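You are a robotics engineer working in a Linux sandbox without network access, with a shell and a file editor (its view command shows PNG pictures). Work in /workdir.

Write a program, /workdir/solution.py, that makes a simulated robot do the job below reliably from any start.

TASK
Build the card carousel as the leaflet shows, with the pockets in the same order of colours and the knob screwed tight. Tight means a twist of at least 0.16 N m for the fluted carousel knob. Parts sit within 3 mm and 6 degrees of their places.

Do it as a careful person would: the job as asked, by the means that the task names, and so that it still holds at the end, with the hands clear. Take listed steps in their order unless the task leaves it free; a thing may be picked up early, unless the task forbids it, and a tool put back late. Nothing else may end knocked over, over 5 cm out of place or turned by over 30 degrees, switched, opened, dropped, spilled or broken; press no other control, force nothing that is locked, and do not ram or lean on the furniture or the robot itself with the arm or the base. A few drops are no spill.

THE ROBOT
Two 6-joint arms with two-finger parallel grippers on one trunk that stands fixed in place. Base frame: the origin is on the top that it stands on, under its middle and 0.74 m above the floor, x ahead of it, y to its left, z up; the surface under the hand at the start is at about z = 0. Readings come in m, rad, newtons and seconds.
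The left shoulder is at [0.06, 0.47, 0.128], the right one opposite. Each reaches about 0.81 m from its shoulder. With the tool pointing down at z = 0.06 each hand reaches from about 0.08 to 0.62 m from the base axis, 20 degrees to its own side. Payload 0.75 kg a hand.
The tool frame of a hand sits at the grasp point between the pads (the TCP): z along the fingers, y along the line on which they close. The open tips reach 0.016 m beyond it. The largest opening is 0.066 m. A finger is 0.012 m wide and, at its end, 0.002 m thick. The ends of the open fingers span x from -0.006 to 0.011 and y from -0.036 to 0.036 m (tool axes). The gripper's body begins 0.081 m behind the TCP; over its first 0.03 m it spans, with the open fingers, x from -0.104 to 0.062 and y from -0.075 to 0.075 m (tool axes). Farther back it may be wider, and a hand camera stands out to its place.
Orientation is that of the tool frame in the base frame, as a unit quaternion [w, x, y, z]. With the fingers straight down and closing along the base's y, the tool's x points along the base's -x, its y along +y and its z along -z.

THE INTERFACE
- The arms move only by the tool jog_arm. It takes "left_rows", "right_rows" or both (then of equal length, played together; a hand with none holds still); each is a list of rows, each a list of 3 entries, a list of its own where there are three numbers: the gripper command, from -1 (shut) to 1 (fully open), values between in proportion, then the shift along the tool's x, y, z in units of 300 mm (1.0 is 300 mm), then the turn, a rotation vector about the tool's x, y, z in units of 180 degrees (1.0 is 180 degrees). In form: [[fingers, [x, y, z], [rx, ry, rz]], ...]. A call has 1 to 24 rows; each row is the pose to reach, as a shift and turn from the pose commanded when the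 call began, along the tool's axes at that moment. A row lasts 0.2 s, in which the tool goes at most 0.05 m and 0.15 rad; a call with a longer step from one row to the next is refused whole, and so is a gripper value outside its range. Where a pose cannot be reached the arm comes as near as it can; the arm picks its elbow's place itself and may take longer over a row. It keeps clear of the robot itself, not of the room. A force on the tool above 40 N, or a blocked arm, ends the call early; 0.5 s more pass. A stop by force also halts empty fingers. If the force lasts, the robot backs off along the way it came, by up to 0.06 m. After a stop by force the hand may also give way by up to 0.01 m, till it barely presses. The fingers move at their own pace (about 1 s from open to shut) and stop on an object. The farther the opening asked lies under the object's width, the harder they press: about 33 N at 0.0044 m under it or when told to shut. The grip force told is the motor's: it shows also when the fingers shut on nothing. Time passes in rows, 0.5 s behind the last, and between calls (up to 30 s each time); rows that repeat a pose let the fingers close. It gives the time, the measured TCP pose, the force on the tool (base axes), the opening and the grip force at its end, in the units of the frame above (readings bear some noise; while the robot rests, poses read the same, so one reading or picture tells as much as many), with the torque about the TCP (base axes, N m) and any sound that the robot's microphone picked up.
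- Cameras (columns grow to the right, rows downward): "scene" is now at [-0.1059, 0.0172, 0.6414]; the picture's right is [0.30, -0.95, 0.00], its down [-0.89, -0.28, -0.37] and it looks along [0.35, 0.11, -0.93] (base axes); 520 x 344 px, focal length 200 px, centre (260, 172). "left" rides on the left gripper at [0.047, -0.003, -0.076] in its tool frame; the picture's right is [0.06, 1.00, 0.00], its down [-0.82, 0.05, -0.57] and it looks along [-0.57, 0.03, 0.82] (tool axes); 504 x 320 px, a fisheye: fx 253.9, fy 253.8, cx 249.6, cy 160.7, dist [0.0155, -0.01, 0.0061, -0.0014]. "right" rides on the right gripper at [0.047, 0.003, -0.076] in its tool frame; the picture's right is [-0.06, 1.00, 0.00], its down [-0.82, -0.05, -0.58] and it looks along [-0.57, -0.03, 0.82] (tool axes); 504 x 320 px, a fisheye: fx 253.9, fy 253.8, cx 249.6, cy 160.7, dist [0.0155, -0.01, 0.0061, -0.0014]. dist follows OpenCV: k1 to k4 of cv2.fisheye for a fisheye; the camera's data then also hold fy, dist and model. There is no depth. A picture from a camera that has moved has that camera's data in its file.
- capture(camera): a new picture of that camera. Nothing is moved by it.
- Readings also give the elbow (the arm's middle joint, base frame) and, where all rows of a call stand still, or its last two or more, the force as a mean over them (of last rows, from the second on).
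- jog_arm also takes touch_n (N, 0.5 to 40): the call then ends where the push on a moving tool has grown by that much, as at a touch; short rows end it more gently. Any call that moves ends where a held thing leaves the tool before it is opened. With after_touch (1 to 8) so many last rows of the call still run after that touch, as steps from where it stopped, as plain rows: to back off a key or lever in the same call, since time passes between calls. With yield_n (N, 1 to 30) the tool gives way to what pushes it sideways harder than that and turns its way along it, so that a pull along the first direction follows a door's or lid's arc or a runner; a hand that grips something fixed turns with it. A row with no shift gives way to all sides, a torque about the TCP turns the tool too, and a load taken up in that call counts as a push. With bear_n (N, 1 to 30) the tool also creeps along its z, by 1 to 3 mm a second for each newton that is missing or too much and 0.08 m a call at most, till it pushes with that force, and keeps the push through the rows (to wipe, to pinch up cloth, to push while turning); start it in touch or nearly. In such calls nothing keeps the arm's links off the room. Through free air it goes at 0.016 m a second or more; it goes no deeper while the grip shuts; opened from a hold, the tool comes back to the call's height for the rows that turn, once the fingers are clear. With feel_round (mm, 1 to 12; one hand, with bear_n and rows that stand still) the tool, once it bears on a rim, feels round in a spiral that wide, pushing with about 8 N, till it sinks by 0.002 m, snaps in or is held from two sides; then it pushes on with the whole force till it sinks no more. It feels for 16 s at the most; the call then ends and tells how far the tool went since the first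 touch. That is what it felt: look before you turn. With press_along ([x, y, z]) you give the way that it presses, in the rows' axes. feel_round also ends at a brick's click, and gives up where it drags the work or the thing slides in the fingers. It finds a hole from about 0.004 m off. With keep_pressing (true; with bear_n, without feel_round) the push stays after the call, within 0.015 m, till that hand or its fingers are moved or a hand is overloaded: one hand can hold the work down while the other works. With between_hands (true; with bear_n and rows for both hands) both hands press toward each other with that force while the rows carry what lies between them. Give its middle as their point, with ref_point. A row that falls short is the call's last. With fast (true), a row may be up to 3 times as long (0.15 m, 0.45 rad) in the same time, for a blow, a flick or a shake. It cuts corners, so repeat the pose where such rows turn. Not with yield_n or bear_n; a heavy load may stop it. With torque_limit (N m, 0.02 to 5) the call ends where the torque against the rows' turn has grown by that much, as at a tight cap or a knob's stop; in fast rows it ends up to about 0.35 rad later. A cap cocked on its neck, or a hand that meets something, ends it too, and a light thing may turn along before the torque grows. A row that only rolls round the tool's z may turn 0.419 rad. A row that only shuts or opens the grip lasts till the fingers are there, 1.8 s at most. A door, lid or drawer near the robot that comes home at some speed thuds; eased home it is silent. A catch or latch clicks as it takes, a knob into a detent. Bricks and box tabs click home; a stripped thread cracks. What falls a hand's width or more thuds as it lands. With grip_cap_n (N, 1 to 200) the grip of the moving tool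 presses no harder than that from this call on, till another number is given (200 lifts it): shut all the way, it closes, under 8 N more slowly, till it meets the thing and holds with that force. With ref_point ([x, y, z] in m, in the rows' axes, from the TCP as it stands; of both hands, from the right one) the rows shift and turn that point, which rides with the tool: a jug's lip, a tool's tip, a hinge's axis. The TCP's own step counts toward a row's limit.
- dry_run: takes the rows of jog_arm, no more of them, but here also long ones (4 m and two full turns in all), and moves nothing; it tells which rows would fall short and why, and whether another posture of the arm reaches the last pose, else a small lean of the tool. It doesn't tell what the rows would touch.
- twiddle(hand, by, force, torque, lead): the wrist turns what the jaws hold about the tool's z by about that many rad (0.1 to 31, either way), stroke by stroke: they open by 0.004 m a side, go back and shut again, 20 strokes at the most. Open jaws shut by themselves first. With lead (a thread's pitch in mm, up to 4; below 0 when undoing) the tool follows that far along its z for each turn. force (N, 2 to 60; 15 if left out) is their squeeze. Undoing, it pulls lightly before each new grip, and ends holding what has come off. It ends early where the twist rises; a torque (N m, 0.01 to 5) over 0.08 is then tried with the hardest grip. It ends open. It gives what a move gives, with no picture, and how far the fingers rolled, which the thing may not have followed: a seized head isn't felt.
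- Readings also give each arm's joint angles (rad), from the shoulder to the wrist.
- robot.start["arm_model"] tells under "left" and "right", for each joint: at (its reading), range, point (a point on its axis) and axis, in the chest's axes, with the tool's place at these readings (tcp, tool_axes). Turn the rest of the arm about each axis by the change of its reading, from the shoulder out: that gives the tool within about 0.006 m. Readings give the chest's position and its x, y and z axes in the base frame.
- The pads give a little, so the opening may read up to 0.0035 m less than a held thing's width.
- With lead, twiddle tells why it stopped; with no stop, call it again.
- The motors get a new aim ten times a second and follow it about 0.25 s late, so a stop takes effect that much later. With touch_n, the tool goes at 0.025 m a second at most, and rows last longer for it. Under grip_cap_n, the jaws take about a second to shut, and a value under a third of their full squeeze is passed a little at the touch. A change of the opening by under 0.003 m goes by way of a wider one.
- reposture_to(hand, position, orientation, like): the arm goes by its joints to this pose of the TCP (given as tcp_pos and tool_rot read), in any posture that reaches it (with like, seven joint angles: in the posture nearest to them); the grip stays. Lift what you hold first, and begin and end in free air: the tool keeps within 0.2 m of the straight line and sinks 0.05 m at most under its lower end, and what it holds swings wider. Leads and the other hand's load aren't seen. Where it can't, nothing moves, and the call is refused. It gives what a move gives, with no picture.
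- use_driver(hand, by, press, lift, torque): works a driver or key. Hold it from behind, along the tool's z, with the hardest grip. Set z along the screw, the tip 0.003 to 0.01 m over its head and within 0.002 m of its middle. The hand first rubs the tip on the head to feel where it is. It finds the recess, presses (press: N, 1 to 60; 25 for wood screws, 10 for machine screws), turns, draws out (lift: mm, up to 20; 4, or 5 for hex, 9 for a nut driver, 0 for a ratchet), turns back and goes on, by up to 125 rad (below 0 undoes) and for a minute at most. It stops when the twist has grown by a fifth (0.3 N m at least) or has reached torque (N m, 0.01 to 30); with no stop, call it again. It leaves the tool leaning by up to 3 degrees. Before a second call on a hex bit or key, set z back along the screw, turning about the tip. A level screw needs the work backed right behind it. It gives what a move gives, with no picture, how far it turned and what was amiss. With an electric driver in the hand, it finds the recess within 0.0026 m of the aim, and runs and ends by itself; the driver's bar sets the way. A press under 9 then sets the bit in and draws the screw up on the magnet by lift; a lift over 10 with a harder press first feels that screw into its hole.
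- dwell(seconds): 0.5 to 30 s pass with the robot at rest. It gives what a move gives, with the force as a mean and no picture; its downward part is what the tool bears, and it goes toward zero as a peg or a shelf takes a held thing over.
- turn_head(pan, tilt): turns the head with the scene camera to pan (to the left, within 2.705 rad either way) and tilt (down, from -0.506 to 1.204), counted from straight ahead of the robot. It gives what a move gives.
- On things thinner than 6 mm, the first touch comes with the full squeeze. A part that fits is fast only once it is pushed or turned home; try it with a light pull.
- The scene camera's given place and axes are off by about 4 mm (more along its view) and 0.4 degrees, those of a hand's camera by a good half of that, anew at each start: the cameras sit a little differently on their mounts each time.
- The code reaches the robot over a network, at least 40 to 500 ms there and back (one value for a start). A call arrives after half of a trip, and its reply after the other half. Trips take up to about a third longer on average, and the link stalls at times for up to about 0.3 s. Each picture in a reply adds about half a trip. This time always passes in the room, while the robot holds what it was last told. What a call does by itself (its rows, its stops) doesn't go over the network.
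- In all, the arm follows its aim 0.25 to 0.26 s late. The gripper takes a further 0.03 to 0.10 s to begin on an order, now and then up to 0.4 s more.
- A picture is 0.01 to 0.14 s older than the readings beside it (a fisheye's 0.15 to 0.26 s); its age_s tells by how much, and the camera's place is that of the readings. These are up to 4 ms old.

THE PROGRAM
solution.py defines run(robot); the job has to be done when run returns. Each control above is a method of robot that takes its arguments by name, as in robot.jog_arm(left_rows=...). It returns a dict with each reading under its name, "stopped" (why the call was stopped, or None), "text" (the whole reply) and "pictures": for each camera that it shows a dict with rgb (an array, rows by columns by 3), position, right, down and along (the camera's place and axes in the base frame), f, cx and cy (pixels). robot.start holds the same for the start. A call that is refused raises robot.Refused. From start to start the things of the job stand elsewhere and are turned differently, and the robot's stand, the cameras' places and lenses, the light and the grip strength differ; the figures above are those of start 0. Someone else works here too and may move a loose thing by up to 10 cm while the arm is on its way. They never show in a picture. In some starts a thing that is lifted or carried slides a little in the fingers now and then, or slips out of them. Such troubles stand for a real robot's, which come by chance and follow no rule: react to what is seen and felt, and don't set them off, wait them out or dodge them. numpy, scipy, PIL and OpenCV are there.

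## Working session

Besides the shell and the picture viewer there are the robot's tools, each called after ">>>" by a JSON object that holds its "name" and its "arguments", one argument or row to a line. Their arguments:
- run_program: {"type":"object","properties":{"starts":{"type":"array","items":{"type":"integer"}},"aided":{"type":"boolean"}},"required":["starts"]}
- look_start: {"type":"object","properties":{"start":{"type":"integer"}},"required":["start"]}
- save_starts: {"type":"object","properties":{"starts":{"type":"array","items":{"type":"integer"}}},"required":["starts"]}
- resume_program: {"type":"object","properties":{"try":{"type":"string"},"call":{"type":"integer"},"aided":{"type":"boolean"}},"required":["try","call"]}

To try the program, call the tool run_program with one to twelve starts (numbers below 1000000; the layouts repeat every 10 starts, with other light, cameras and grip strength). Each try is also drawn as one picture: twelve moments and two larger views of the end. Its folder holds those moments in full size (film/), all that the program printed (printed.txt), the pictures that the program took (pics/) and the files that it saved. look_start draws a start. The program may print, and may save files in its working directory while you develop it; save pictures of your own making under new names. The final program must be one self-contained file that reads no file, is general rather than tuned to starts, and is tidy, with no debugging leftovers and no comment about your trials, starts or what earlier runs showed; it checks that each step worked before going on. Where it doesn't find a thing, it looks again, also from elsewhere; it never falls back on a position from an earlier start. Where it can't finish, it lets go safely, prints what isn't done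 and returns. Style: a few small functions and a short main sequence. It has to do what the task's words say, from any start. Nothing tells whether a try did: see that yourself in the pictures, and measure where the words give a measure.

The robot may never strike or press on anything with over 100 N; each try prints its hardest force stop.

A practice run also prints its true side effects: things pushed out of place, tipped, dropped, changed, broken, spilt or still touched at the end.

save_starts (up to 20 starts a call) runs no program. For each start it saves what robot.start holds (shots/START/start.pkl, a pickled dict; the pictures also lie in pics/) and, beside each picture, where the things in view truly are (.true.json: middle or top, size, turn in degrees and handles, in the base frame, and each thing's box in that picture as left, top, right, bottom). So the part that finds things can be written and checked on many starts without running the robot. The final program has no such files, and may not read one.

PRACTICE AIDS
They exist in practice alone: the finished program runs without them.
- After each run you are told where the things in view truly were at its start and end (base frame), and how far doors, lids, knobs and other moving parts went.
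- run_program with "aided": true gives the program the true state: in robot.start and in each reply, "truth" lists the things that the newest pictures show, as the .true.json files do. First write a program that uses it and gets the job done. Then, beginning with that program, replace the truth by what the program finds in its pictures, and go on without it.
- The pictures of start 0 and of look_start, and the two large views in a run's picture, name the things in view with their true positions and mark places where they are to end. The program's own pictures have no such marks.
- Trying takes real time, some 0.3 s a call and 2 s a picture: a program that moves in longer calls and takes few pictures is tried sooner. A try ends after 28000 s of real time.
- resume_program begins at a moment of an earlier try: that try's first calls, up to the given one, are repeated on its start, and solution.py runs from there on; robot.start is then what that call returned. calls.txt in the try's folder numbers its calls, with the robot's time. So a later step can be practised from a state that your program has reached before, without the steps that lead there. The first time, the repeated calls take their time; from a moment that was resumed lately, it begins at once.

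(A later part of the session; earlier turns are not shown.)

```bash
cd /workdir; ls; wc -l src/*.py dev/*.py; cat src/a_geometry.py
```

```text
__pycache__
build.sh
core.py
dev
pics
runs
shots
solution.py
src
start0
tmp
  193 src/a_geometry.py
  216 src/b_vision.py
  173 src/c_arm.py
  342 src/d_job.py
   88 dev/ba.py
   10 dev/calls.py
    9 dev/crop.py
    3 dev/dev_solution.py
   41 dev/devlib.py
  114 dev/geo.py
   43 dev/hooks.py
   19 dev/mont.py
   16 dev/plot.py
   18 dev/show.py
 1285 total
"""Builds the card carousel: foot, thrust ring, hub, four pockets, knob.

Every part has an edge model. The scene camera finds the parts roughly; the hand cameras then
fit the models to both the held part and its seat, and the arm is steered by the difference.
"""
import cv2
import numpy as np
from numpy.linalg import inv, norm
from scipy.spatial.transform import Rotation

MM = 0.001
DEG = np.pi / 180


class Trouble(Exception):
    """A step did not work out."""


# ---------------------------------------------------------------- poses and shapes

def unit(v):
    return v / norm(v, axis=-1, keepdims=True)


def pose(at=(0, 0, 0), turn=(0, 0, 0)):
    """4 x 4 pose from a position and a rotation (vector or matrix)."""
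    out = np.eye(4)
    out[:3, :3] = turn if np.ndim(turn) == 2 else Rotation.from_rotvec(turn).as_matrix()
    out[:3, 3] = at
    return out


def flat(x, y, z=0.0, yaw=0.0):
    return pose((x, y, z), (0, 0, yaw))


def raised(T, height):
    return flat(0, 0, height) @ T


def carry(T, points):
    return points @ T[:3, :3].T + T[:3, 3]


def rotvec(T):
    return Rotation.from_matrix(T[:3, :3]).as_rotvec()


def twist(T):
    return np.r_[T[:3, 3], rotvec(T)]


def yaw_of(T):
    return np.arctan2(T[1, 0], T[0, 0])


def wrap(angle, period=2 * np.pi):
    return (angle + period / 2) % period - period / 2


def levelling(T):
    """The smallest rotation that stands T's z axis upright."""
    axis = np.cross(T[:3, 2], (0, 0, 1))
    return pose(turn=axis * np.arctan2(norm(axis), T[2, 2]) / (norm(axis) + 1e-12))[:3, :3]


def rect(x0, x1, y0, y1, z):
    return np.array([(x0, y0, z), (x1, y0, z), (x1, y1, z), (x0, y1, z)], float)


def circle(r, z, n=40):
    a = np.arange(n) * 2 * np.pi / n
    return np.c_[r * np.cos(a), r * np.sin(a), np.full(n, z)]


def box(x0, x1, y0, y1, z0, z1):
    return np.array([rect(x0, x1, y0, y1, z0), rect(x0, x1, y0, y1, z1)])


def cone(r0, z0, r1, z1, n=40):
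    return np.array([circle(r0, z0, n), circle(r1, z1, n)])


def slab(x0, x1, outline):
    return np.array([[(x, y, z) for y, z in outline] for x in (x0, x1)], float)


class Shape:
    """Convex solids (two parallel outlines each, in mm), with points along their edges.

    It looks the same after a turn of so many degrees (symmetry; 0 if it is round).
    """

    def __init__(self, solids, holes=(), spacing=2.0, symmetry=360):
        self.solids, self.symmetry, self.faces, edges = solids, symmetry * DEG, [], []
        for a, b in (solid * MM for solid in solids):
            a2, b2, n = np.roll(a, -1, 0), np.roll(b, -1, 0), len(a)
            cap = np.cross(a[1] - a[0], a[2] - a[0])
            normals, on = unit(np.vstack([np.cross(a2 - a, b - a), cap, cap])), np.vstack([a, a[0], b[0]])
            normals *= np.sign(((on - (a + b).mean(0) / 2) * normals).sum(1))[:, None]
            self.faces.append((normals, (normals * on).sum(1)))
            for i in range(n):
                edges += [(a[i], a2[i], normals[i], normals[n]), (b[i], b2[i], normals[i], normals[n + 1]),
                          (a[i], b[i], normals[i], normals[i - 1])]
        rims = [(p, q, (0, 0, 1), (0, 0, 0)) for h in holes for p, q in zip(h * MM, np.roll(h * MM, -1, 0))]
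        start, end, left, right = np.array(edges + rims).transpose(1, 0, 2)
        length = norm(end - start, axis=1)
        count = np.maximum(1, np.round(length / (spacing * MM))).astype(int)
        e = np.repeat(np.arange(len(count)), count)
        part = np.concatenate([(np.arange(k) + 0.5) / k for k in count])
        points, along = start[e] + (end - start)[e] * part[:, None], unit(end - start)[e]
        sharp = (left * right).sum(1)[e] < 0.9
        # Probe round each edge point, to drop the seams where two solids join flush.
        a = (np.arange(16)[:, None, None] + 0.5) * np.pi / 8
        probes = points + 0.3 * MM * (np.cos(a) * left[e] + np.sin(a) * np.cross(along, left[e]))
        buried = (self.distance(probes) < 1e-7).sum(0)
        first = np.isin(np.arange(len(e)), np.unique(np.round(points * 2000), axis=0, return_index=True)[1])
        keep = (e >= len(edges)) | np.where(sharp, first & (buried != 8) & (buried < 15), buried <= 8)
        self.points, self.along, self.sharp = points[keep], along[keep], sharp[keep]
        self.left, self.right, self.step = left[e][keep], right[e][keep], (length / count)[e][keep]

    def distance(self, points):
        return np.min([(points @ normals.T - d).max(-1) for normals, d in self.faces], axis=0)

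    def hides(self, eye, points, margin=-0.1 * MM):
        """Which points cannot be seen from the eye for this shape, grown by the margin."""
        rays, hidden = points - eye, np.zeros(len(points), bool)
        for normals, d in self.faces:
            slope = rays @ normals.T + 1e-12
            t = (d + margin - normals @ eye) / slope
            hidden |= np.where(slope < 0, t, 0).max(1).clip(0) < np.where(slope > 0, t, 1).min(1).clip(max=0.998)
        return hidden

    def seen_from(self, eye):
        left, right = (((eye - self.points) * n).sum(1) > 0 for n in (self.left, self.right))
        i = np.flatnonzero(np.where(self.sharp, left | right, left != right))
        return i[~self.hides(eye, self.points[i])]


# ---------------------------------------------------------------- the kit and the robot's body

def hub_solids():
    arm = [box(10, 20.4, -5.7, 5.7, 0, 7.4), box(20.4, 64, -12.5, 12.5, 0, 7.4),
           slab(46.1, 49.7, [(-9.7, 7.4), (9.7, 7.4), (9.7, 35), (7, 39.2), (-7, 39.2), (-9.7, 35)])]
    return [cone(11.8, 0, 11.8, 70)] + [carry(flat(0, 0, 0, k * 90 * DEG), s) for k in range(4) for s in arm]


def pocket_solids():
    end = [(-6.6, 0), (17.1, 0), (17.1, 27.7), (-6.6, 44.6)]
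    return [box(-48, 48, -8.7, -6.6, 0, 50), box(-45.9, 45.9, 15, 17.1, 0, 27.7), box(-45.9, 45.9, -6.6, 15, 0, 2),
            slab(-48, -45.9, end), slab(45.9, 48, end), box(-13.3, 13.3, -16.8, -14.2, 0, 33.5),
            box(-13.3, -10.8, -14.2, -8.7, 0, 33.5), box(10.8, 13.3, -14.2, -8.7, 0, 33.5)]


def foot_solids():
    return [cone(66, 0, 66, 9.2, 90), cone(66, 9.2, 18.9, 16, 90), cone(18.9, 16, 16.1, 21.5),
            cone(5, 21.5, 5, 102, 24), cone(3.5, 102, 3.5, 114, 24)]


RING_SEAT, HUB_SEAT, POCKET_SEAT, KNOB_SEAT, POST_TOP, TONGUE_TOP = MM * np.array([21.5, 30, 37.4, 102, 114, 69.2])
POCKET_RADIUS = 59.35 * MM

FOOT = Shape(foot_solids(), symmetry=0)
RING = Shape([cone(16, 0, 16, 8.2)], holes=[circle(5.4, 8.2)], symmetry=0)
HUB = Shape(hub_solids(), holes=[circle(5.3, 70)], symmetry=90)
POCKET = Shape(pocket_solids())
KNOB = Shape([cone(10.7, 0, 10.7, 13), cone(15.4, 13, 15.4, 27)], symmetry=0)
STAND = Shape(foot_solids() + [solid + (0, 0, HUB_SEAT / MM) for solid in hub_solids()], symmetry=90)
LEAFLET = Shape([slab(-210, 210, [(-96, 0), (-95, 0), (38, 265), (37, 265)])], spacing=8)
MAST = Shape([cone(47, 0, 47, 48, 16), box(-34, 30, -33, 33, 48, 115),
              np.array([circle(21, 115, 8) - (5, 0, 0), circle(21, 560, 8) - (180, 0, 0)])], spacing=20)
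ARM_BASE = Shape([cone(108, 0, 108, 18, 8), cone(72, 18, 72, 85, 12), cone(60, 85, 60, 160, 12),
                  box(-205, 0, -50, 50, 0, 55)], spacing=20)
FINGER = Shape([np.array([rect(-1.5, 8.8, 0, 0.1, 16.4), rect(-27, 24.4, 6.3, 32, -60)]), box(0, 30, 3, 34, -64, -41)],
               spacing=4)
PALM = Shape([box(-30, 35, -75, 75, -130, -81), box(-104, 62, -30, 30, -150, -78)], spacing=10)

FINGER_OUTLINE = MM * np.array([[(17.2, 17.4, -25), (8.8, -0.14, 16.44)], [(8.8, 0, 16.44), (-1.5, 0, 16.44)],
                                [(-1.5, 0, 16.44), (-15.2, 3.43, -25)]])
CAMERA_MOUNT = {'left': pose((0.047, -0.0028, -0.076), (-0.4900, -0.4612, 1.4595)),
                'right': pose((0.047, 0.0028, -0.076), (-0.4688, -0.4977, 1.5743))}
COLOURS = ('red', 'yellow', 'green', 'blue')
SHAPES = {'leaflet': LEAFLET, 'foot': FOOT, 'ring': RING, 'hub': HUB, 'knob': KNOB, **dict.fromkeys(COLOURS, POCKET)}


def fingers_at(tool, gap):
    return [(FINGER, tool @ np.diag([1, side, 1, 1]) @ flat(0, gap / 2)) for side in (1, -1)]


def clearance(movers, obstacles):
    """The least distance between two lists of (shape, pose)."""
    points = np.vstack([carry(T, shape.points) for shape, T in movers])
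    return min(shape.distance(carry(inv(T), points)).min() for shape, T in obstacles)
```

```bash
cd /workdir; cat src/b_vision.py
```

```text
# ---------------------------------------------------------------- fitting shapes to pictures

class View:
    """A picture, the camera's pose, and the shapes (shape, pose) that may stand in the way."""

    def __init__(self, picture, camera=None):
        self.lens, self.screens = picture, []
        self.told = pose(picture['position'], Rotation.from_matrix(
            np.c_[picture['right'], picture['down'], picture['along']]).as_matrix())
        self.camera = self.told if camera is None else camera
        self.image = cv2.GaussianBlur(picture['rgb'].astype(np.float32), (0, 0), 0.5)
        smooth = cv2.GaussianBlur(self.image, (0, 0), 1.0)
        self.slopes = [cv2.Sobel(smooth, -1, *d) / 8 for d in ((1, 0), (0, 1))]
        self.size = np.array(self.image.shape[1::-1])

    def project(self, points):
        lens, p = self.lens, carry(inv(self.camera), points)
        if 'dist' in lens:
            r = norm(p[..., :2], axis=-1) + 1e-12
            angle = np.arctan2(r, p[..., 2])
            scale = angle * np.polyval(np.r_[lens['dist'][::-1], 1], angle ** 2) / r
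        else:
            scale = 1 / p[..., 2].clip(1e-3)
        return p[..., :2] * scale[..., None] * (lens['f'], lens.get('fy', lens['f'])) + (lens['cx'], lens['cy'])

    def sample(self, pixels, image=None):
        pixels = pixels.astype(np.float32)
        return cv2.remap(self.image if image is None else image, pixels[..., 0], pixels[..., 1],
                         cv2.INTER_CUBIC, borderMode=cv2.BORDER_REPLICATE)

    def shows(self, points, margin=0.8 * MM):
        pixels = self.project(points)
        ok = ((pixels > 3) & (pixels < self.size - 4)).all(1) & (norm(pixels - self.size / 2, axis=1) < 270)
        for shape, T in self.screens:
            ok[ok] = ~shape.hides(carry(inv(T), self.camera[:3, 3]), carry(inv(T), points[ok]), margin)
        return ok

    def outline(self, shape, T):
        """The visible edge points of a shape: places, pixels, normals in the picture, weights."""
        i = shape.seen_from(carry(inv(T), self.camera[:3, 3]))
        i = i[self.shows(carry(T, shape.points[i]))]
        return self.edge_marks(carry(T, shape.points[i]), shape.along[i] @ T[:3, :3].T * shape.step[i, None])

    def edge_marks(self, points, steps):
        pixels = self.project(points)
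        along = (self.project(points + steps / 10) - pixels) * 10
        return points, pixels, unit(along)[:, ::-1] * (1, -1), (norm(along, axis=1) / 3).clip(max=1)

    def edge_offsets(self, pixels, normals, spread):
        """How far along each normal the likeliest edge lies (px), and how strong it is."""
        s = np.arange(-int(2.5 * spread) - 2, int(2.5 * spread) + 2.1, 0.5)
        line = pixels[:, None] + s[:, None] * normals[:, None]
        profile = np.mean([self.sample(line + k * normals[:, None, ::-1] * (1, -1)) for k in (-1, 0, 1)], axis=0)
        slope = norm(profile[:, 2:] - profile[:, :-2], axis=-1)
        before, here, after, s = slope[:, :-2], slope[:, 1:-1], slope[:, 2:], s[2:-2]
        merit = ((here > before) & (here >= after)) * np.sqrt(here) * np.exp(-0.5 * (s / spread) ** 2)
        best = np.arange(len(pixels)), merit.argmax(1)
        fine = 0.25 * (before - after)[best] / (before - 2 * here + after)[best].clip(max=-1e-6)
        return s[best[1]] + fine.clip(-0.5, 0.5), here[best] * (merit[best] > 0)


def refine(view, marks, T, doubt, spreads=(3, 3, 2, 2, 1.5, 1.2, 1.2, 1.2)):
    """Moves pose T till the edge marks(T) lie on the picture's edges.

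    The doubt is the covariance of T (3 shifts, 3 turns, in its own axes).
    Returns the pose, the share of the edges that were found in their places, and the doubt that is left.
    """
    prior, stiffness = T, inv(doubt)
    for spread in spreads:
        points, pixels, normals, weight = marks(T)
        if weight.sum() < 6:
            return T, 0.0, doubt
        offset, strength = view.edge_offsets(pixels, normals, spread)
        share = np.average((abs(offset) < 0.9) * (strength / 10).clip(max=1) ** 2, weights=weight)
        weight = weight * (strength / 20).clip(max=1) ** 2 / (1 + (2 * offset / spread) ** 2) ** 2
        shift = np.stack([((view.project(points + 1e-6 * axis) - pixels) * normals).sum(1) * 1e6
                          for axis in T[:3, :3].T], axis=1)
        J = np.c_[shift, np.cross(carry(inv(T), points), shift)]
        left = inv(J.T * weight @ J + stiffness)
        step = left @ (J.T @ (weight * offset) + stiffness @ twist(inv(T) @ prior))
        T = T @ pose(step[:3], step[3:])
    return T, share, left


def guesses(view, shape, poses, reach, count):
    """Slides each pose's outline over the picture by up to reach px; returns the best poses."""
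    stride = 1 if reach < 12 else 2
    shifts = np.mgrid[-reach:reach + 1:stride, -reach:reach + 1:stride].reshape(2, -1).T
    found = []
    for T in poses:
        points, pixels, normals, weight = view.outline(shape, T)
        if weight.sum() < 6:
            continue
        i = np.arange(0, len(points), len(points) // 250 + 1)
        u, v = (pixels[i].round().astype(int) + shifts[:, None]).clip(0, view.size - 1).transpose(2, 0, 1)
        slope = norm(view.slopes[0][v, u] * normals[i, :1] + view.slopes[1][v, u] * normals[i, 1:], axis=-1)
        score = np.sqrt(slope.clip(max=25)) @ weight[i] / weight[i].sum()
        middle = points.mean(0)
        per_metre = (view.project(middle + MM * np.eye(3)[:2]) - view.project(middle)).T / MM
        for _ in range(count):
            k = score.argmax()
            found.append((score[k], flat(*np.linalg.solve(per_metre, shifts[k])) @ T))
            score[norm(shifts - shifts[k], axis=1) < 4] = 0
    return [T for _, T in sorted(found, key=lambda f: -f[0])[:count]]


def slack(level, height, tilt, yaw):
    """The doubt in a pose, from its scatter in mm and degrees."""
    return np.diag(np.square([level * MM, level * MM, height * MM, tilt * DEG, tilt * DEG, yaw * DEG]))


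def fit(view, shape, T, doubt, reach=0, yaws=(0,), count=3):
    """The pose near T at which the shape matches the picture best; searches reach px and the yaws."""
    yaws = yaws if shape.symmetry else (0,)
    starts = guesses(view, shape, [T @ flat(0, 0, 0, a) for a in yaws], reach, count) if reach else [T]
    return max((refine(view, lambda P: view.outline(shape, P), S, doubt) for S in starts),
               key=lambda f: f[1], default=(T, 0.0, doubt))


def find_mount(picture, side, gap):
    """Where the hand's camera truly sits in the tool frame, from the outline of the open fingers."""
    view, part = View(picture, CAMERA_MOUNT[side]), np.linspace(0.06, 0.94, 16)[:, None, None]
    start, end = FINGER_OUTLINE.transpose(1, 0, 2) + (0, gap / 2, 0)
    points = (start + part * (end - start)).reshape(-1, 3)
    steps = np.tile((end - start) / 16, (16, 1))
    points, steps = (carry(inv(view.camera), np.r_[a, a * (1, -1, 1)]) for a in (points, steps))
    steps -= inv(view.camera)[:3, 3]
    nominal = view.camera
    marks = lambda T: view.edge_marks(carry(T, points), steps @ T[:3, :3].T)
    T, share, _ = refine(view, marks, nominal, slack(3, 3, 0.1, 0.1), spreads=[10] * 3 + [5] * 3 + [2] * 3 + [1.2] * 3)
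    return nominal @ inv(T) @ nominal, share


# ---------------------------------------------------------------- finding the parts on the table

TABLE_GRID = np.stack(np.meshgrid(np.arange(-0.16, 0.52, 0.004), np.arange(-0.52, 0.52, 0.004), indexing='ij'), -1)
LOOKS = {'foot': (0.066, 0.010), 'ring': (0.016, 0.008), 'hub': (0.05, 0.02), 'knob': (0.016, 0.02),
         **dict.fromkeys(COLOURS, (0.03, 0.025))}  # radius and height of the patch that a part shows
HUES = {'red': 0, 'yellow': 48, 'green': 135, 'blue': 225}
TABLE_COLOUR = np.array([165, 150, 122])
ON_TABLE = slack(20, 0.1, 0.01, 10)


def top_view(view, image, height):
    return view.sample(view.project(np.dstack([TABLE_GRID, np.full(TABLE_GRID.shape[:2], height)])), image)


def likeness(view, name):
    """0 to 1 for each pixel: has it the part's colour, judged against that of the table?"""
    middle = (abs(TABLE_GRID - (0.13, 0)) < (0.16, 0.3)).all(-1)
    ratio = view.image / np.median(top_view(view, view.image, 0)[middle], axis=0)
    level = ratio.mean(-1)
    hue, saturation, value = cv2.split(cv2.cvtColor((ratio * TABLE_COLOUR).astype(np.float32), cv2.COLOR_RGB2HSV))
    cool = (ratio[..., 2] - ratio[..., 0]) / level.clip(0.2)
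    if name in HUES:
        vivid = (saturation - (0.2 if name in ('green', 'blue') else 0.45)) * 6
        score = np.minimum(vivid, 3 - abs(wrap(hue - HUES[name], 360)) / 10) * (value > 15)
    elif name in ('ring', 'leaflet'):
        score = np.minimum((ratio[..., 2] - 1.15) * 5, (level - 1.05) * 8)
    else:
        score = np.minimum(np.maximum((0.7 - level) * 5, (cool - 0.08) * 7), (0.55 - saturation) * 8 + (level < 0.2) * 8)
        score = np.minimum(score, (1.1 - level) * 8)
    return score.clip(0, 1).astype(np.float32)


def find_leaflet(view):
    """The leaflet leans ahead of the robot or behind it: the bright sheet with the right outline."""
    bright = cv2.morphologyEx(likeness(view, 'leaflet'), cv2.MORPH_CLOSE, np.ones((15, 15)))
    u, v = np.meshgrid(np.arange(-0.225, 0.23, 0.01), np.arange(-0.045, 0.7, 0.03))
    sheet = np.stack([u, 0.133 * v - 0.096, 0.265 * v], -1).reshape(-1, 3)
    inside = ((abs(u) < 0.21) & (v > 0)).ravel()
    tries = [flat(ahead * x, y, 0, (yaw - ahead * 90) * DEG) for ahead in (1, -1) for x in np.arange(0.15, 0.65, 0.015)
             for y in np.arange(-0.25, 0.25, 0.02) for yaw in range(-20, 21, 5)]

    def contrast(T):
        pixels = view.project(carry(T, sheet))
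        seen = ((pixels > 0) & (pixels < view.size)).all(1)
        values = view.sample(pixels[None], bright)[0] * seen
        return values[inside].mean() - values[~inside].mean()

    return fit(view, LEAFLET, max(tries, key=contrast), ON_TABLE, 8, np.arange(-4, 5, 2) * DEG)[0]


def colour_match(view, like, shape, T):
    """How much more of the part's colour lies inside its outline than round it."""
    eye, middle = view.camera[:3, 3], carry(T, shape.points.mean(0))
    across = np.mgrid[-1:1:41j, -1:1:41j].reshape(2, -1).T @ view.camera[:3, :2].T
    spots = middle + 1.6 * abs(shape.points).max() * across
    inside = shape.hides(carry(inv(T), eye), carry(inv(T), 2 * spots - eye))
    around = (cv2.dilate(inside.reshape(41, 41).astype(np.uint8), np.ones((5, 5))).ravel() > 0) & ~inside
    values = view.sample(view.project(spots)[None], like)[0] * view.shows(spots)
    return values[inside].mean() - values[around].mean()


def find_part(view, name):
    """Looks for a loose part in a scene picture: patches of its colour, checked against its shape."""
    (radius, height), shape, like = LOOKS[name], SHAPES[name], likeness(view, name)
    spots = np.c_[TABLE_GRID.reshape(-1, 2), np.full(TABLE_GRID.size // 2, height)]
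    patch = top_view(view, like, height)
    tinted = np.flatnonzero(patch > 0.05)
    patch.flat[tinted] *= view.shows(spots[tinted], 8 * MM)
    blur = lambda r: cv2.GaussianBlur(patch, (0, 0), r / 0.004)
    response = blur(0.6 * radius) - blur(1.3 * radius)
    peaks = np.flatnonzero((response == cv2.dilate(response, np.ones((9, 9)))) & (response > 0.06))
    yaws = np.arange(0, shape.symmetry + 1e-3, 10 * DEG)
    best, merit = None, 0.3
    for k in sorted(peaks, key=lambda k: -response.flat[k])[:6]:
        T, share, _ = fit(view, shape, flat(*spots[k, :2]), ON_TABLE, 7, yaws, count=5)
        score = share * colour_match(view, like, shape, T)
        if score > merit:
            best, merit = T, score
        if merit > 0.6:
            break
    return best
```

```bash
cd /workdir; cat src/c_arm.py
```

```text
# ---------------------------------------------------------------- the arms

JOINTS = [0, 1, 3, 4, 5, 6]  # the third entry of the joint readings is not a joint
UPPER_ARM, FOREARM, WRIST = np.array([0.06, 0, 0.3]), 0.3, 0.1997
DOWN = pose(turn=(0, np.pi, 0))
GOOD_FIT = 0.5


def lead(q, way):
    """How far each joint must be aimed beyond q, against the arm's weight and, going this way, its friction."""
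    reach = 0.306 * np.sin(q[1] + 0.2) + FOREARM * np.sin(q[1] + q[2])
    return np.array([0, 3 - 56 * reach, -6, 0, 0, 0]) / 1000 + way * np.array([2, 4 + 35 * reach, 8, 1.5, 3, 2]) / 1000


class Arm:
    """One arm. Its joints are soft, stick, and read wrong by a degree or two; it learns all three."""

    def __init__(self, robot, side):
        self.robot, self.side = robot, side
        model = robot.start['arm_model'][side]
        self.shoulder = np.add(model['point'][1], robot.start['chest position'])
        self.limits = np.array(model['range'])[JOINTS].T
        self.trim = np.zeros(6)
        self.error, self.error_doubt = np.zeros(6), np.eye(6) * (1.5 * DEG) ** 2
        self.mount, self.grip, self.aim = CAMERA_MOUNT[side], 1.0, None
        self.holds, self.hold = None, None  # the held part's name, and its pose in the tool frame
        self.read(robot.start)

    def read(self, reply):
        self.reply, self.gap = reply, reply[self.side + '_finger_gap']
        turn = Rotation.from_quat(np.roll(reply[self.side + '_tool_rot'], -1)).as_matrix()
        self.q = self.joints(pose(reply[self.side + '_tcp_pos'], turn))

    def forward(self, q):
        return (pose(self.shoulder, (0, 0, q[0])) @ pose(turn=(0, q[1], 0)) @ pose(UPPER_ARM, (0, q[2], 0))
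                @ pose((0, 0, FOREARM), (0, 0, q[3])) @ pose(turn=(0, q[4], 0)) @ pose((0, 0, WRIST), (0, 0, q[5])))

    def joints(self, T):
        """The joint angles for a tool pose, elbow up; None where it is out of reach."""
        x, y, z = carry(T, np.array([0, 0, -WRIST])) - self.shoulder
        upper, far, bend = norm(UPPER_ARM), norm([x, y, z]), np.arctan2(UPPER_ARM[0], UPPER_ARM[2])
        if far > upper + FOREARM - 0.004:
            return None
        slope, waist = np.arctan2(np.hypot(x, y), z), np.arctan2(y, x)
        shoulder = slope - np.arccos((upper ** 2 + far ** 2 - FOREARM ** 2) / (2 * upper * far)) - bend
        fore = slope + np.arccos((FOREARM ** 2 + far ** 2 - upper ** 2) / (2 * FOREARM * far))
        rest = Rotation.from_euler('ZY', (waist, fore)).inv() * Rotation.from_matrix(T[:3, :3])
        return np.r_[waist, shoulder, fore - shoulder, rest.as_euler('ZYZ')]

    def reserve(self, T):
        """How far the joints are from their limits at a tool pose (rad); below 0 where it is out of reach."""
        q = self.joints(T)
        return -1 if q is None else min((q - self.limits[0]).min(), (self.limits[1] - q).min())

    def eased(self, T):
        """The pose, leaned outward as far as needed to bring it within easy reach."""
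        across = unit(np.cross(T[:3, 3] - self.shoulder, (0, 0, 1)))
        for lean in range(0, 40, 2):
            leaned = pose(T[:3, 3], pose(turn=across * lean * DEG)[:3, :3] @ T[:3, :3])
            if norm(carry(leaned, np.array([0, 0, -WRIST])) - self.shoulder) < 0.59:
                break
        return leaned

    @property
    def tool(self):
        return self.forward(self.q + self.error)

    def settle(self):
        """Aims the arm afresh where it stands: at the start, and after a call that fell short."""
        self.aim = self.forward(self.q + lead(self.q, 0) + self.trim)
        x, y, z, w = Rotation.from_matrix(self.aim[:3, :3]).as_quat().tolist()
        try:
            self.read(self.robot.reposture_to(hand=self.side, position=self.aim[:3, 3].tolist(), orientation=[w, x, y, z],
                                              like=self.reply[self.side + '_joint angles']))
        except self.robot.Refused:
            self.aim = self.forward(self.q)

    def play_rows(self, aims, **options):
        for i in range(0, len(aims), 24):
            steps = [twist(inv(self.aim) @ aim) for aim in aims[i:i + 24]]
            rows = [[self.grip, (s[:3] / 0.3).tolist(), (s[3:] / np.pi).tolist()] for s in steps]
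            try:
                self.read(self.robot.jog_arm(**{self.side + '_rows': rows}, **options))
                fault = self.reply['stopped'] or 'out of reach' in self.reply['text'] and 'out of reach'
            except self.robot.Refused as refusal:
                fault = str(refusal)
            if fault:
                self.settle()
                raise Trouble(f'the {self.side} arm fell short: {fault}')
            self.aim = aims[i:i + 24][-1]

    def sweep(self, q, goal, pace):
        """Joint angles from q to a tool pose, evenly in bearing, reach, height and the tool's turn."""
        if self.reserve(goal) < 0:
            raise Trouble(f'the {self.side} arm cannot reach {goal[:3, 3].round(3)}')
        start, end = self.forward(q), self.joints(goal)
        count = int(max(norm((goal - start)[:3, 3]) / pace, (abs(end - q)[[0, 5]].sum()) / (3 * pace),
                        abs(end - q).max() / (3 * pace))) + 1
        ends = [T[:3, 3] - self.shoulder for T in (start, goal)]
        polar = np.array([(np.arctan2(y, x), np.hypot(x, y), z) for x, y, z in ends])
        path = []
        for part in np.arange(1, count) / count:
            T, (bearing, reach, height) = self.forward(q + part * (end - q)), np.dot((1 - part, part), polar)
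            T[:3, 3] = self.shoulder + (reach * np.cos(bearing), reach * np.sin(bearing), height)
            path.append(self.joints(T) if self.reserve(T) >= 0 else q + part * (end - q))
        return path + [end]

    def move(self, *goals, pace=0.028, free=True):
        """Moves the tool through the goals, leading each joint by its friction. Returns what is lacking."""
        path = [self.q + self.error]
        for goal in goals:
            path += self.sweep(path[-1], goal, pace)
        path = np.array(path) - self.error
        way, aims, end = np.zeros(6), [], path[-1]
        for last, q in zip(path, path[1:]):
            way = np.where(abs(q - last) > 0.0003, np.sign(q - last), way) * (abs(path - self.q).max(0) > 0.001)
            aims.append(self.forward(q + lead(q, way) + self.trim))
        self.play_rows(aims + aims[-1:] * 2 + [self.forward(end + lead(end, 0) + self.trim)])
        self.error_doubt += np.eye(6) * (0.3 * DEG) ** 2 * abs(end - path[0]).sum()
        self.trim += 0.3 * free * abs(way) * (end - self.q).clip(-0.008, 0.008)
        return goals[-1][:3, 3] - self.tool[:3, 3]

    def centre(self, point, target, tolerance=0.35 * MM):
        """Brings a point that rides with the tool over a target, by small steps of the wrist alone."""
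        wrist = np.eye(6)[3:5]
        for _ in range(8):
            place = lambda step: carry(self.forward(self.q + self.error + step), point)[:2]
            miss = target[:2] - place(0)
            if norm(miss) < tolerance:
                break
            step = np.linalg.solve(np.array([place(1e-4 * d) - place(0) for d in wrist]).T * 1e4, miss) @ wrist
            self.play_rows([self.forward(self.joints(self.aim) + step.clip(-0.01, 0.01))] * 2)
        return norm(target[:2] - carry(self.tool, point)[:2])

    def look(self, screens=()):
        picture = self.robot.capture(camera=self.side)['pictures'][self.side]
        view = View(picture, self.tool @ self.mount)
        view.screens = fingers_at(self.tool, self.gap) + list(screens)
        return view

    def locate(self, view, shape, T, doubt, **search):
        """Fits a standing shape. Its seeming tilt and height also tell how wrong the joints read."""
        tool, q = self.tool, self.q + self.error
        J = np.array([twist(inv(T) @ self.forward(q + d) @ inv(tool) @ T) for d in 1e-6 * np.eye(6)]).T * 1e6
        doubt = doubt + J @ self.error_doubt @ J.T
        found, share, left = fit(view, shape, T, doubt, **search)
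        if share > GOOD_FIT:
            gain = -self.error_doubt @ J.T @ inv(doubt)
            self.error = self.error + gain @ twist(inv(T) @ found)
            self.error_doubt -= gain @ (doubt - left) @ gain.T
        return self.tool @ inv(tool) @ found, share

    def fingers(self, gap, force=15):
        """Sets the opening (0 grips, with that force) and returns the opening reached."""
        self.grip = float(np.clip(gap / 0.033 - 1, -1, 1))
        self.play_rows([self.aim] * 3, grip_cap_n=force)
        return self.gap

    def turn(self, angle):
        """Rolls the tool alone, clockwise from above; returns the twist that it then exerts."""
        count = int(abs(angle) / 0.4) + 1
        self.play_rows([self.aim @ flat(0, 0, 0, angle * min(1, i / count)) for i in range(1, count + 2)])
        return self.reply[self.side + '_torque'][2]

    def press(self, depth):
        """Aims the soft arm lower, so that it presses with about a newton for each millimetre."""
        self.play_rows([raised(self.aim, -depth)])

    def polar(self, bearing, reach, height, roll=0.0):
        """A tool-down pose, given from the shoulder."""
        return flat(*self.shoulder[:2], 0, bearing) @ flat(reach, 0, height, -roll) @ DOWN
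```

```bash
cd /workdir; cat src/d_job.py
```

```text
# ---------------------------------------------------------------- the bench

PARTS = (*COLOURS, 'foot', 'hub', 'ring', 'knob')
STEPS = ('ring', 'hub', 'green', 'blue', 'yellow', 'red', 'knob')
ROUND = ('red', 'yellow', 'blue', 'green')  # the leaflet's view from above, anticlockwise
SEATS = {'foot': np.eye(4), 'ring': flat(0, 0, RING_SEAT), 'hub': flat(0, 0, HUB_SEAT), 'knob': flat(0, 0, KNOB_SEAT),
         **{name: flat(0, 0, POCKET_SEAT, k * 90 * DEG) @ flat(0, POCKET_RADIUS) for k, name in enumerate(ROUND)}}
# For each shape: height of the fingertips on it, its width there, the opening to approach with (m), the squeeze (N).
GRIPS = {FOOT: (0.062, 0.010, 0.034, 25), RING: (0.003, 0.032, 0.050, 12), HUB: (0.050, 0.0236, 0.044, 15),
         POCKET: (0.014, 0.0339, 0.050, 15), KNOB: (0.010, 0.0308, 0.046, 25)}
GRIP_YAWS = {HUB: range(45, 360, 90), POCKET: (0, 180)}
TRAVEL_HEIGHT, SWING_REACH = 0.21, 0.26
THREAD_LENGTH, PITCH, ROLL_RANGE = 7.5 * MM, 1.25 * MM, 2.7
SEATED_TWIST, LEAST_TWIST, FULL_TWIST = 0.16, 0.28, 0.35  # N m as read, with some 0.05 of the wrist's friction


def grasps(shape, leans=(0,)):
    """Tool poses on a part. The pads' middle lies beside the roll axis; the knob has to lie on that axis."""
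    return [flat(0, 0, GRIPS[shape][0] + 16.4 * MM, yaw * DEG) @ DOWN @ pose(turn=(0, lean * DEG, 0))
            @ flat(0 if shape is KNOB else -3.6 * MM, 0) for lean in leans for yaw in GRIP_YAWS.get(shape, range(0, 360, 15))]


def hand_at(tool, gap):
    return fingers_at(tool, gap) + [(PALM, tool)]


def upright(T):
    return flat(*T[:2, 3], 0, yaw_of(T))


def entry_height(name):
    """How far above its seat a part first meets the post or its tongue."""
    return (TONGUE_TOP if name in COLOURS else POST_TOP) - SEATS[name][2, 3]


class Bench:
    """The two arms, where the loose things stand, and what is built on the foot."""

    def __init__(self, robot):
        self.robot, self.places, self.built, self.thread_left = robot, {}, [], THREAD_LENGTH
        self.arms = [Arm(robot, side) for side in ('left', 'right')]
        self.body = [(MAST, np.eye(4))] + [(ARM_BASE, flat(*arm.shoulder[:2])) for arm in self.arms]

    def seat(self, name):
        return raised(SEATS[name], self.thread_left * (name == 'knob'))

    def things(self, *but):
        places = {**self.places, **{name: self.places['foot'] @ self.seat(name) for name in self.built}}
        return self.body + [(SHAPES[name], T) for name, T in places.items() if name not in but]

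    def rating(self, arm, tool, gap, *but):
        """How good a tool pose is (below 0: of no use): clear of everything first, then easy for the arm."""
        if arm.reserve(tool) < 0.06:
            return -1
        return min(0.025, clearance(hand_at(tool, gap), self.things(*but))) * (1 - 0.05 * abs(arm.joints(tool)[5]))

    def route(self, arm, goal):
        """Up, in toward the arm's own base, round, out and down."""
        goal = arm.eased(goal)
        start, end = arm.joints(arm.tool), arm.joints(goal)
        if end is None:
            raise Trouble(f'the {arm.side} arm cannot reach {goal[:3, 3].round(3)}')
        high = [arm.eased(raised(T, max(0, TRAVEL_HEIGHT - T[2, 3]))) for T in (arm.tool, goal)]
        swing = [arm.polar(q[0], SWING_REACH, T[2, 3], q[5]) for q, T in zip((start, end), high)]
        return [high[0], *(swing if abs(start[0] - end[0]) > 0.35 else ()), high[1], goal]

    def park(self, but=None):
        for arm in self.arms:
            if arm is not but and norm(arm.tool[:2, 3] - arm.shoulder[:2] - (SWING_REACH, 0)) > 0.03:
                arm.move(*self.route(arm, arm.polar(0, SWING_REACH, 0.26)))

    def travel(self, arm, goal):
        self.park(but=arm)
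        arm.move(*self.route(arm, goal))

    def survey(self, wanted):
        """Finds the carousel and the loose parts with the scene camera."""
        self.park()
        view = View(self.robot.capture(camera='scene')['pictures']['scene'])
        view.screens = self.body
        if 'leaflet' not in self.places:
            self.places['leaflet'] = find_leaflet(view)
        known = self.things(*PARTS)
        for name in ['foot'] * bool(self.built) + [name for name in PARTS if name not in self.built + ['foot'] * bool(self.built)]:
            view.screens = known
            found = self.find_carousel(view) if name == 'foot' and self.built else find_part(view, name)
            if found is not None:
                self.places[name] = upright(found)
                known = known + [(SHAPES[name], found)]
                if name == 'foot':
                    known += [(SHAPES[n], found @ SEATS[n]) for n in self.built]
            elif name in (wanted, 'foot'):
                raise Trouble(f'the {name} is not to be seen')

    def carousel(self):
        return Shape([carry(self.seat(name), solid * MM) / MM for name in ['foot'] + self.built for solid in SHAPES[name].solids],
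                     symmetry=360 if 'hub' in self.built else 0)

    def find_carousel(self, view):
        shape = self.carousel()
        for reach, spin in ((6, 20), (40, 180)):
            found, share, _ = fit(view, shape, self.places['foot'], ON_TABLE, reach, np.arange(-spin, spin + 1, 10) * DEG, 6)
            note('carousel', reach, round(share, 2))
            if share > 0.4:
                pockets = {name: likeness(view, name) for name in self.built if name in COLOURS}
                return max((found @ flat(0, 0, 0, k * 90 * DEG) for k in range(4)), key=lambda T: sum(
                    colour_match(view, like, POCKET, T @ SEATS[name]) for name, like in pockets.items()))

    def see(self, arm, view, name, shape, rough):
        """Fits a standing shape in a hand's picture and notes its place."""
        T = self.places[name]
        for wide in (False, True)[rough:]:
            search = dict(reach=45, yaws=np.arange(-16, 17, 4) * DEG, count=5) if wide else dict(reach=6, count=2)
            found, share = arm.locate(view, shape, T, slack(15 if wide else 4, 0.3, 0.05, 3), **search)
            if share > GOOD_FIT:
                if not shape.symmetry:
                    found = found @ flat(0, 0, 0, yaw_of(T) - yaw_of(found))
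                self.places[name] = upright(found)
                return found
        raise Trouble(f'the {name} is not where it was')

    def see_stand(self, arm, view, rough=False):
        view.screens += self.things(arm.holds, 'foot', 'hub', 'ring')
        return self.see(arm, view, 'foot', STAND if 'hub' in self.built else FOOT, rough)

    def check_hold(self, arm, view):
        """Finds how the held part lies in the fingers."""
        shape = SHAPES[arm.holds]
        if not self.has_part(arm):
            raise Trouble(f'the {arm.holds} has slipped out')
        found, share, _ = fit(view, shape, arm.tool @ arm.hold, slack(2, 2, 3, 4), reach=6, count=2,
                              yaws=np.arange(-9, 10, 3) * DEG if shape is HUB else (0,))
        if share < 0.3:
            raise Trouble(f'the {arm.holds} has slid in the fingers')
        arm.hold = inv(arm.tool) @ found
        view.screens += [(shape, found)]
        return view

    def has_part(self, arm):
        return arm.holds and -5 * MM < arm.gap - GRIPS[SHAPES[arm.holds]][1] < 3 * MM

    def pick(self, arm, name, G):
        shape = SHAPES[name]
        tips, _, opening, squeeze = GRIPS[shape]
        above = shape.points[:, 2].max() - tips
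        arm.fingers(opening)
        self.travel(arm, raised(self.places[name] @ G, above + 0.05) @ flat(0.02, 0))
        for i, height in enumerate((above + 0.012, max(0.004, above - 0.02), 0)):
            seen = self.see(arm, arm.look(self.things(name)), name, shape, i == 0)
            arm.move(arm.eased(raised(seen @ G, height)))
        arm.move(seen @ G)
        arm.centre(np.zeros(3), (seen @ G)[:3, 3], 0.7 * MM)
        arm.holds, arm.hold = name, inv(arm.tool) @ seen
        arm.fingers(0, squeeze)
        note('gap', arm.gap, twist(G @ arm.hold) * 1000)
        if not self.has_part(arm):
            raise Trouble(f'the grip on the {name} failed')
        arm.move(raised(arm.tool, 0.02))
        self.check_hold(arm, arm.look())

    def put_down(self, arm, spot):
        name = arm.holds
        above = raised(spot, 0.02) @ inv(arm.hold)
        if norm((above - arm.tool)[:2, 3]) > 0.01 and name != 'foot':
            self.travel(arm, above)
        arm.move(above)
        arm.move(raised(spot, 0.003) @ inv(arm.hold))
        arm.move(raised(spot, -0.002) @ inv(arm.hold), free=False)
        self.places[name] = spot
        self.let_go(arm)

    def let_go(self, arm):
        arm.holds = None
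        arm.fingers(arm.gap + 0.012)
        arm.move(arm.eased(raised(arm.tool, 0.03)))

    def stand_cost(self, xy):
        reach = max(norm(xy - arm.shoulder[:2]) for arm in self.arms)
        room = clearance([(FOOT, flat(*xy))], self.things('foot', *self.built))
        return max(0, reach - 0.50) + max(0, 0.18 - xy[0]) + 0.5 * max(0, 0.05 - room) + 10 * max(0, 0.015 - room)

    def nearest_arm(self, name):
        return min(self.arms, key=lambda arm: norm(arm.shoulder[:2] - self.places[name][:2, 3]))

    def best_grasp(self, arm, name, options):
        return max(options, key=lambda G: self.rating(arm, self.places[name] @ G, GRIPS[SHAPES[name]][2], name))

    def set_foot(self):
        """Stands the foot where both arms reach it."""
        spot = min(np.mgrid[0.14:0.245:0.01, -0.06:0.065:0.01].reshape(2, -1).T, key=self.stand_cost)
        if self.stand_cost(self.places['foot'][:2, 3]) > self.stand_cost(spot) + 0.015:
            arm = self.nearest_arm('foot')
            self.pick(arm, 'foot', self.best_grasp(arm, 'foot', grasps(FOOT)))
            self.put_down(arm, flat(*spot, 0, yaw_of(arm.tool @ arm.hold)))

    def seat_rating(self, arm, name, seat, hold):
        tool = self.places['foot'] @ seat @ inv(hold)
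        return min(self.rating(arm, raised(tool, h), GRIPS[SHAPES[name]][1] + 0.012, name, 'foot', 'hub', 'ring')
                   for h in (0, entry_height(name) + 0.004))

    def sight(self, arm, seat, rough=False):
        """Looks at the held part and its seat; returns the seat's pose."""
        return self.see_stand(arm, self.check_hold(arm, arm.look()), rough) @ seat

    def line_up(self, arm, seat):
        """Brings the held part's hole just over the post or tongue."""
        entry, hole = entry_height(arm.holds), np.array([0, -11.45 * MM * (arm.holds in COLOURS), 0])
        self.travel(arm, raised(self.places['foot'] @ seat, entry + 0.055) @ inv(arm.hold))
        arm.move(arm.eased(raised(self.sight(arm, seat, rough=True), entry + 0.02) @ inv(arm.hold)))
        target = self.sight(arm, seat)
        arm.move(raised(target, entry + 0.004) @ inv(arm.hold))
        for _ in range(3):
            arm.centre(carry(arm.hold, hole), carry(target, hole))
            target = self.sight(arm, seat)
            miss = carry(inv(target) @ arm.tool @ arm.hold, hole) - hole
            note('lined up', (miss - (0, 0, entry)) * 1000, rotvec(inv(target) @ arm.tool @ arm.hold) / DEG, arm.hold[:3, 3] * 1000)
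            if norm(miss[:2]) < 0.6 * MM:
                break
        return target

    def lower(self, arm, target, end):
        """Lowers the held part in short steps, till it is so high over its seat."""
        height = lambda: (arm.tool @ arm.hold)[2, 3] - target[2, 3]
        goal, step, lags = height(), 0.008, []
        while goal > end:
            goal, step = max(end, goal - step), 0.015
            arm.move(raised(target, goal) @ inv(arm.hold), pace=0.008, free=False)
            lags.append(height() - goal)
            if height() > goal + 0.008:
                raise Trouble(f'the {arm.holds} is stuck')
        note('lags', np.array(lags) * 1000)

    def mount(self, name):
        shape, arm = SHAPES[name], self.nearest_arm(name)
        if name == 'hub':
            self.places['foot'] = flat(*self.places['foot'][:2, 3], 0, 45 * DEG)
        if name == STEPS[2]:
            self.places['foot'] = min((self.places['foot'] @ flat(0, 0, 0, k * 90 * DEG) for k in range(4)), key=lambda T: sum(
                norm((T @ SEATS[n])[:2, 3] - self.nearest_arm(n).shoulder[:2]) ** 2 for n in COLOURS if n in self.places))
        seats = [SEATS[name] @ flat(0, 0, 0, a) for a in np.arange(0, 2 * np.pi - 0.01, shape.symmetry or 15 * DEG)]
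        options = grasps(shape)
        if shape is POCKET:
            options = [G for G in options if self.seat_rating(arm, name, seats[0], inv(G)) > 0]
        self.pick(arm, name, self.best_grasp(arm, name, options))
        seat = max(seats, key=lambda S: self.seat_rating(arm, name, S, arm.hold))
        target = self.line_up(arm, seat)
        self.lower(arm, target, THREAD_LENGTH - 0.0015 if name == 'knob' else 0)
        try:
            note('seated', twist(inv(self.sight(arm, seat)) @ arm.tool @ arm.hold) * 1000)
        except Trouble as t:
            note('seated?', t)
        if name == 'knob':
            arm.turn(2)
        self.let_go(arm)
        del self.places[name]
        self.built.append(name)
        view = arm.look()
        try:
            stand = self.see_stand(arm, view)
            view.screens = fingers_at(arm.tool, arm.gap) + self.things(name)
            found, share, _ = fit(view, shape, stand @ raised(seat, self.thread_left * (name == 'knob')), slack(1.5, 3, 2, 2))
            note('left', round(share, 2), twist(inv(stand @ seat) @ found) * 1000)
        except Trouble as t:
            note('left?', t)

    def stroke(self, arm):
        """One stroke of the wrist with the knob in the fingers; True once the knob is tight."""
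        pressed, twists = 0.003, [0]
        arm.press(pressed)
        while arm.q[5] < ROLL_RANGE and np.mean(twists[-2:]) < FULL_TWIST and sum(t > SEATED_TWIST for t in twists) < 16:
            seated = twists[-1] > SEATED_TWIST
            if seated and pressed < 0.008:
                arm.press(0.008 - pressed)
                pressed = 0.008
            angle = min(0.04 if seated else 0.25 if self.thread_left < PITCH else 1.4, ROLL_RANGE + 0.05 - arm.q[5])
            twists.append(arm.turn(angle))
            self.thread_left = max(0, self.thread_left - angle * PITCH / (2 * np.pi))
        arm.press(-pressed)
        note('stroke', round(self.thread_left * 1000, 1), [round(t, 2) for t in twists[-12:]], arm.gap)
        return np.mean(twists[-2:]) > LEAST_TWIST

    def tighten(self):
        """Screws the knob down, stroke by stroke, till the twist shows that it is tight."""
        arm, (_, width, opening, squeeze) = self.nearest_arm('foot'), GRIPS[KNOB]
        arm = next((a for a in self.arms if norm((a.tool - self.places['foot'])[:2, 3]) < 0.02), arm)
        on_knob = lambda stand: min((stand @ self.seat('knob') @ G for G in grasps(KNOB)), key=lambda T: -(T[:3, 0] @ arm.tool[:3, 0]))
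        arm.fingers(opening)
        if norm((arm.tool - self.places['foot'])[:2, 3]) > 0.02:
            self.travel(arm, raised(on_knob(self.places['foot']), 0.05))
            arm.move(raised(on_knob(self.see_stand(arm, arm.look(), rough=True)), 0.025))
        for _ in range(12):
            arm.turn(0.1 - ROLL_RANGE - arm.q[5])
            for _ in range(3):
                goal = on_knob(self.see_stand(arm, arm.look()))
                if abs(goal[2, 3] - arm.tool[2, 3]) < 2.5 * MM and arm.centre(np.zeros(3), goal[:3, 3], 0.6 * MM) < MM:
                    break
                arm.move(goal)
            if abs(arm.fingers(0, squeeze) - width) > 3 * MM:
                raise Trouble('the grip on the knob failed')
            tight = self.stroke(arm)
            arm.fingers(opening)
            if tight:
                return arm.move(arm.eased(raised(arm.tool, 0.03)))
        raise Trouble('the knob does not come tight')

    def recover(self):
        """Empties the hands."""
        for arm in self.arms:
            if self.has_part(arm):
                self.put_down(arm, self.places[arm.holds])
            elif arm.grip == -1:
                self.let_go(arm)


note = print


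def run(robot):
    bench = Bench(robot)
    for arm in bench.arms:
        arm.mount = find_mount(robot.start['pictures'][arm.side], arm.side, arm.gap)[0]
        arm.settle()
    robot.turn_head(pan=0, tilt=1.2)
    for name in STEPS + ('tight',):
        for attempt in range(3):
            try:
                if name != 'tight' or attempt:
                    bench.survey(name)
                if not bench.built:
                    bench.set_foot()
                note('==', name, len(robot.log))
                bench.tighten() if name == 'tight' else bench.mount(name)
                break
            except Trouble as trouble:
                print('TROUBLE', len(robot.log), trouble)
                bench.recover()
        else:
            return
    bench.park()
    robot.capture(camera='scene')
```

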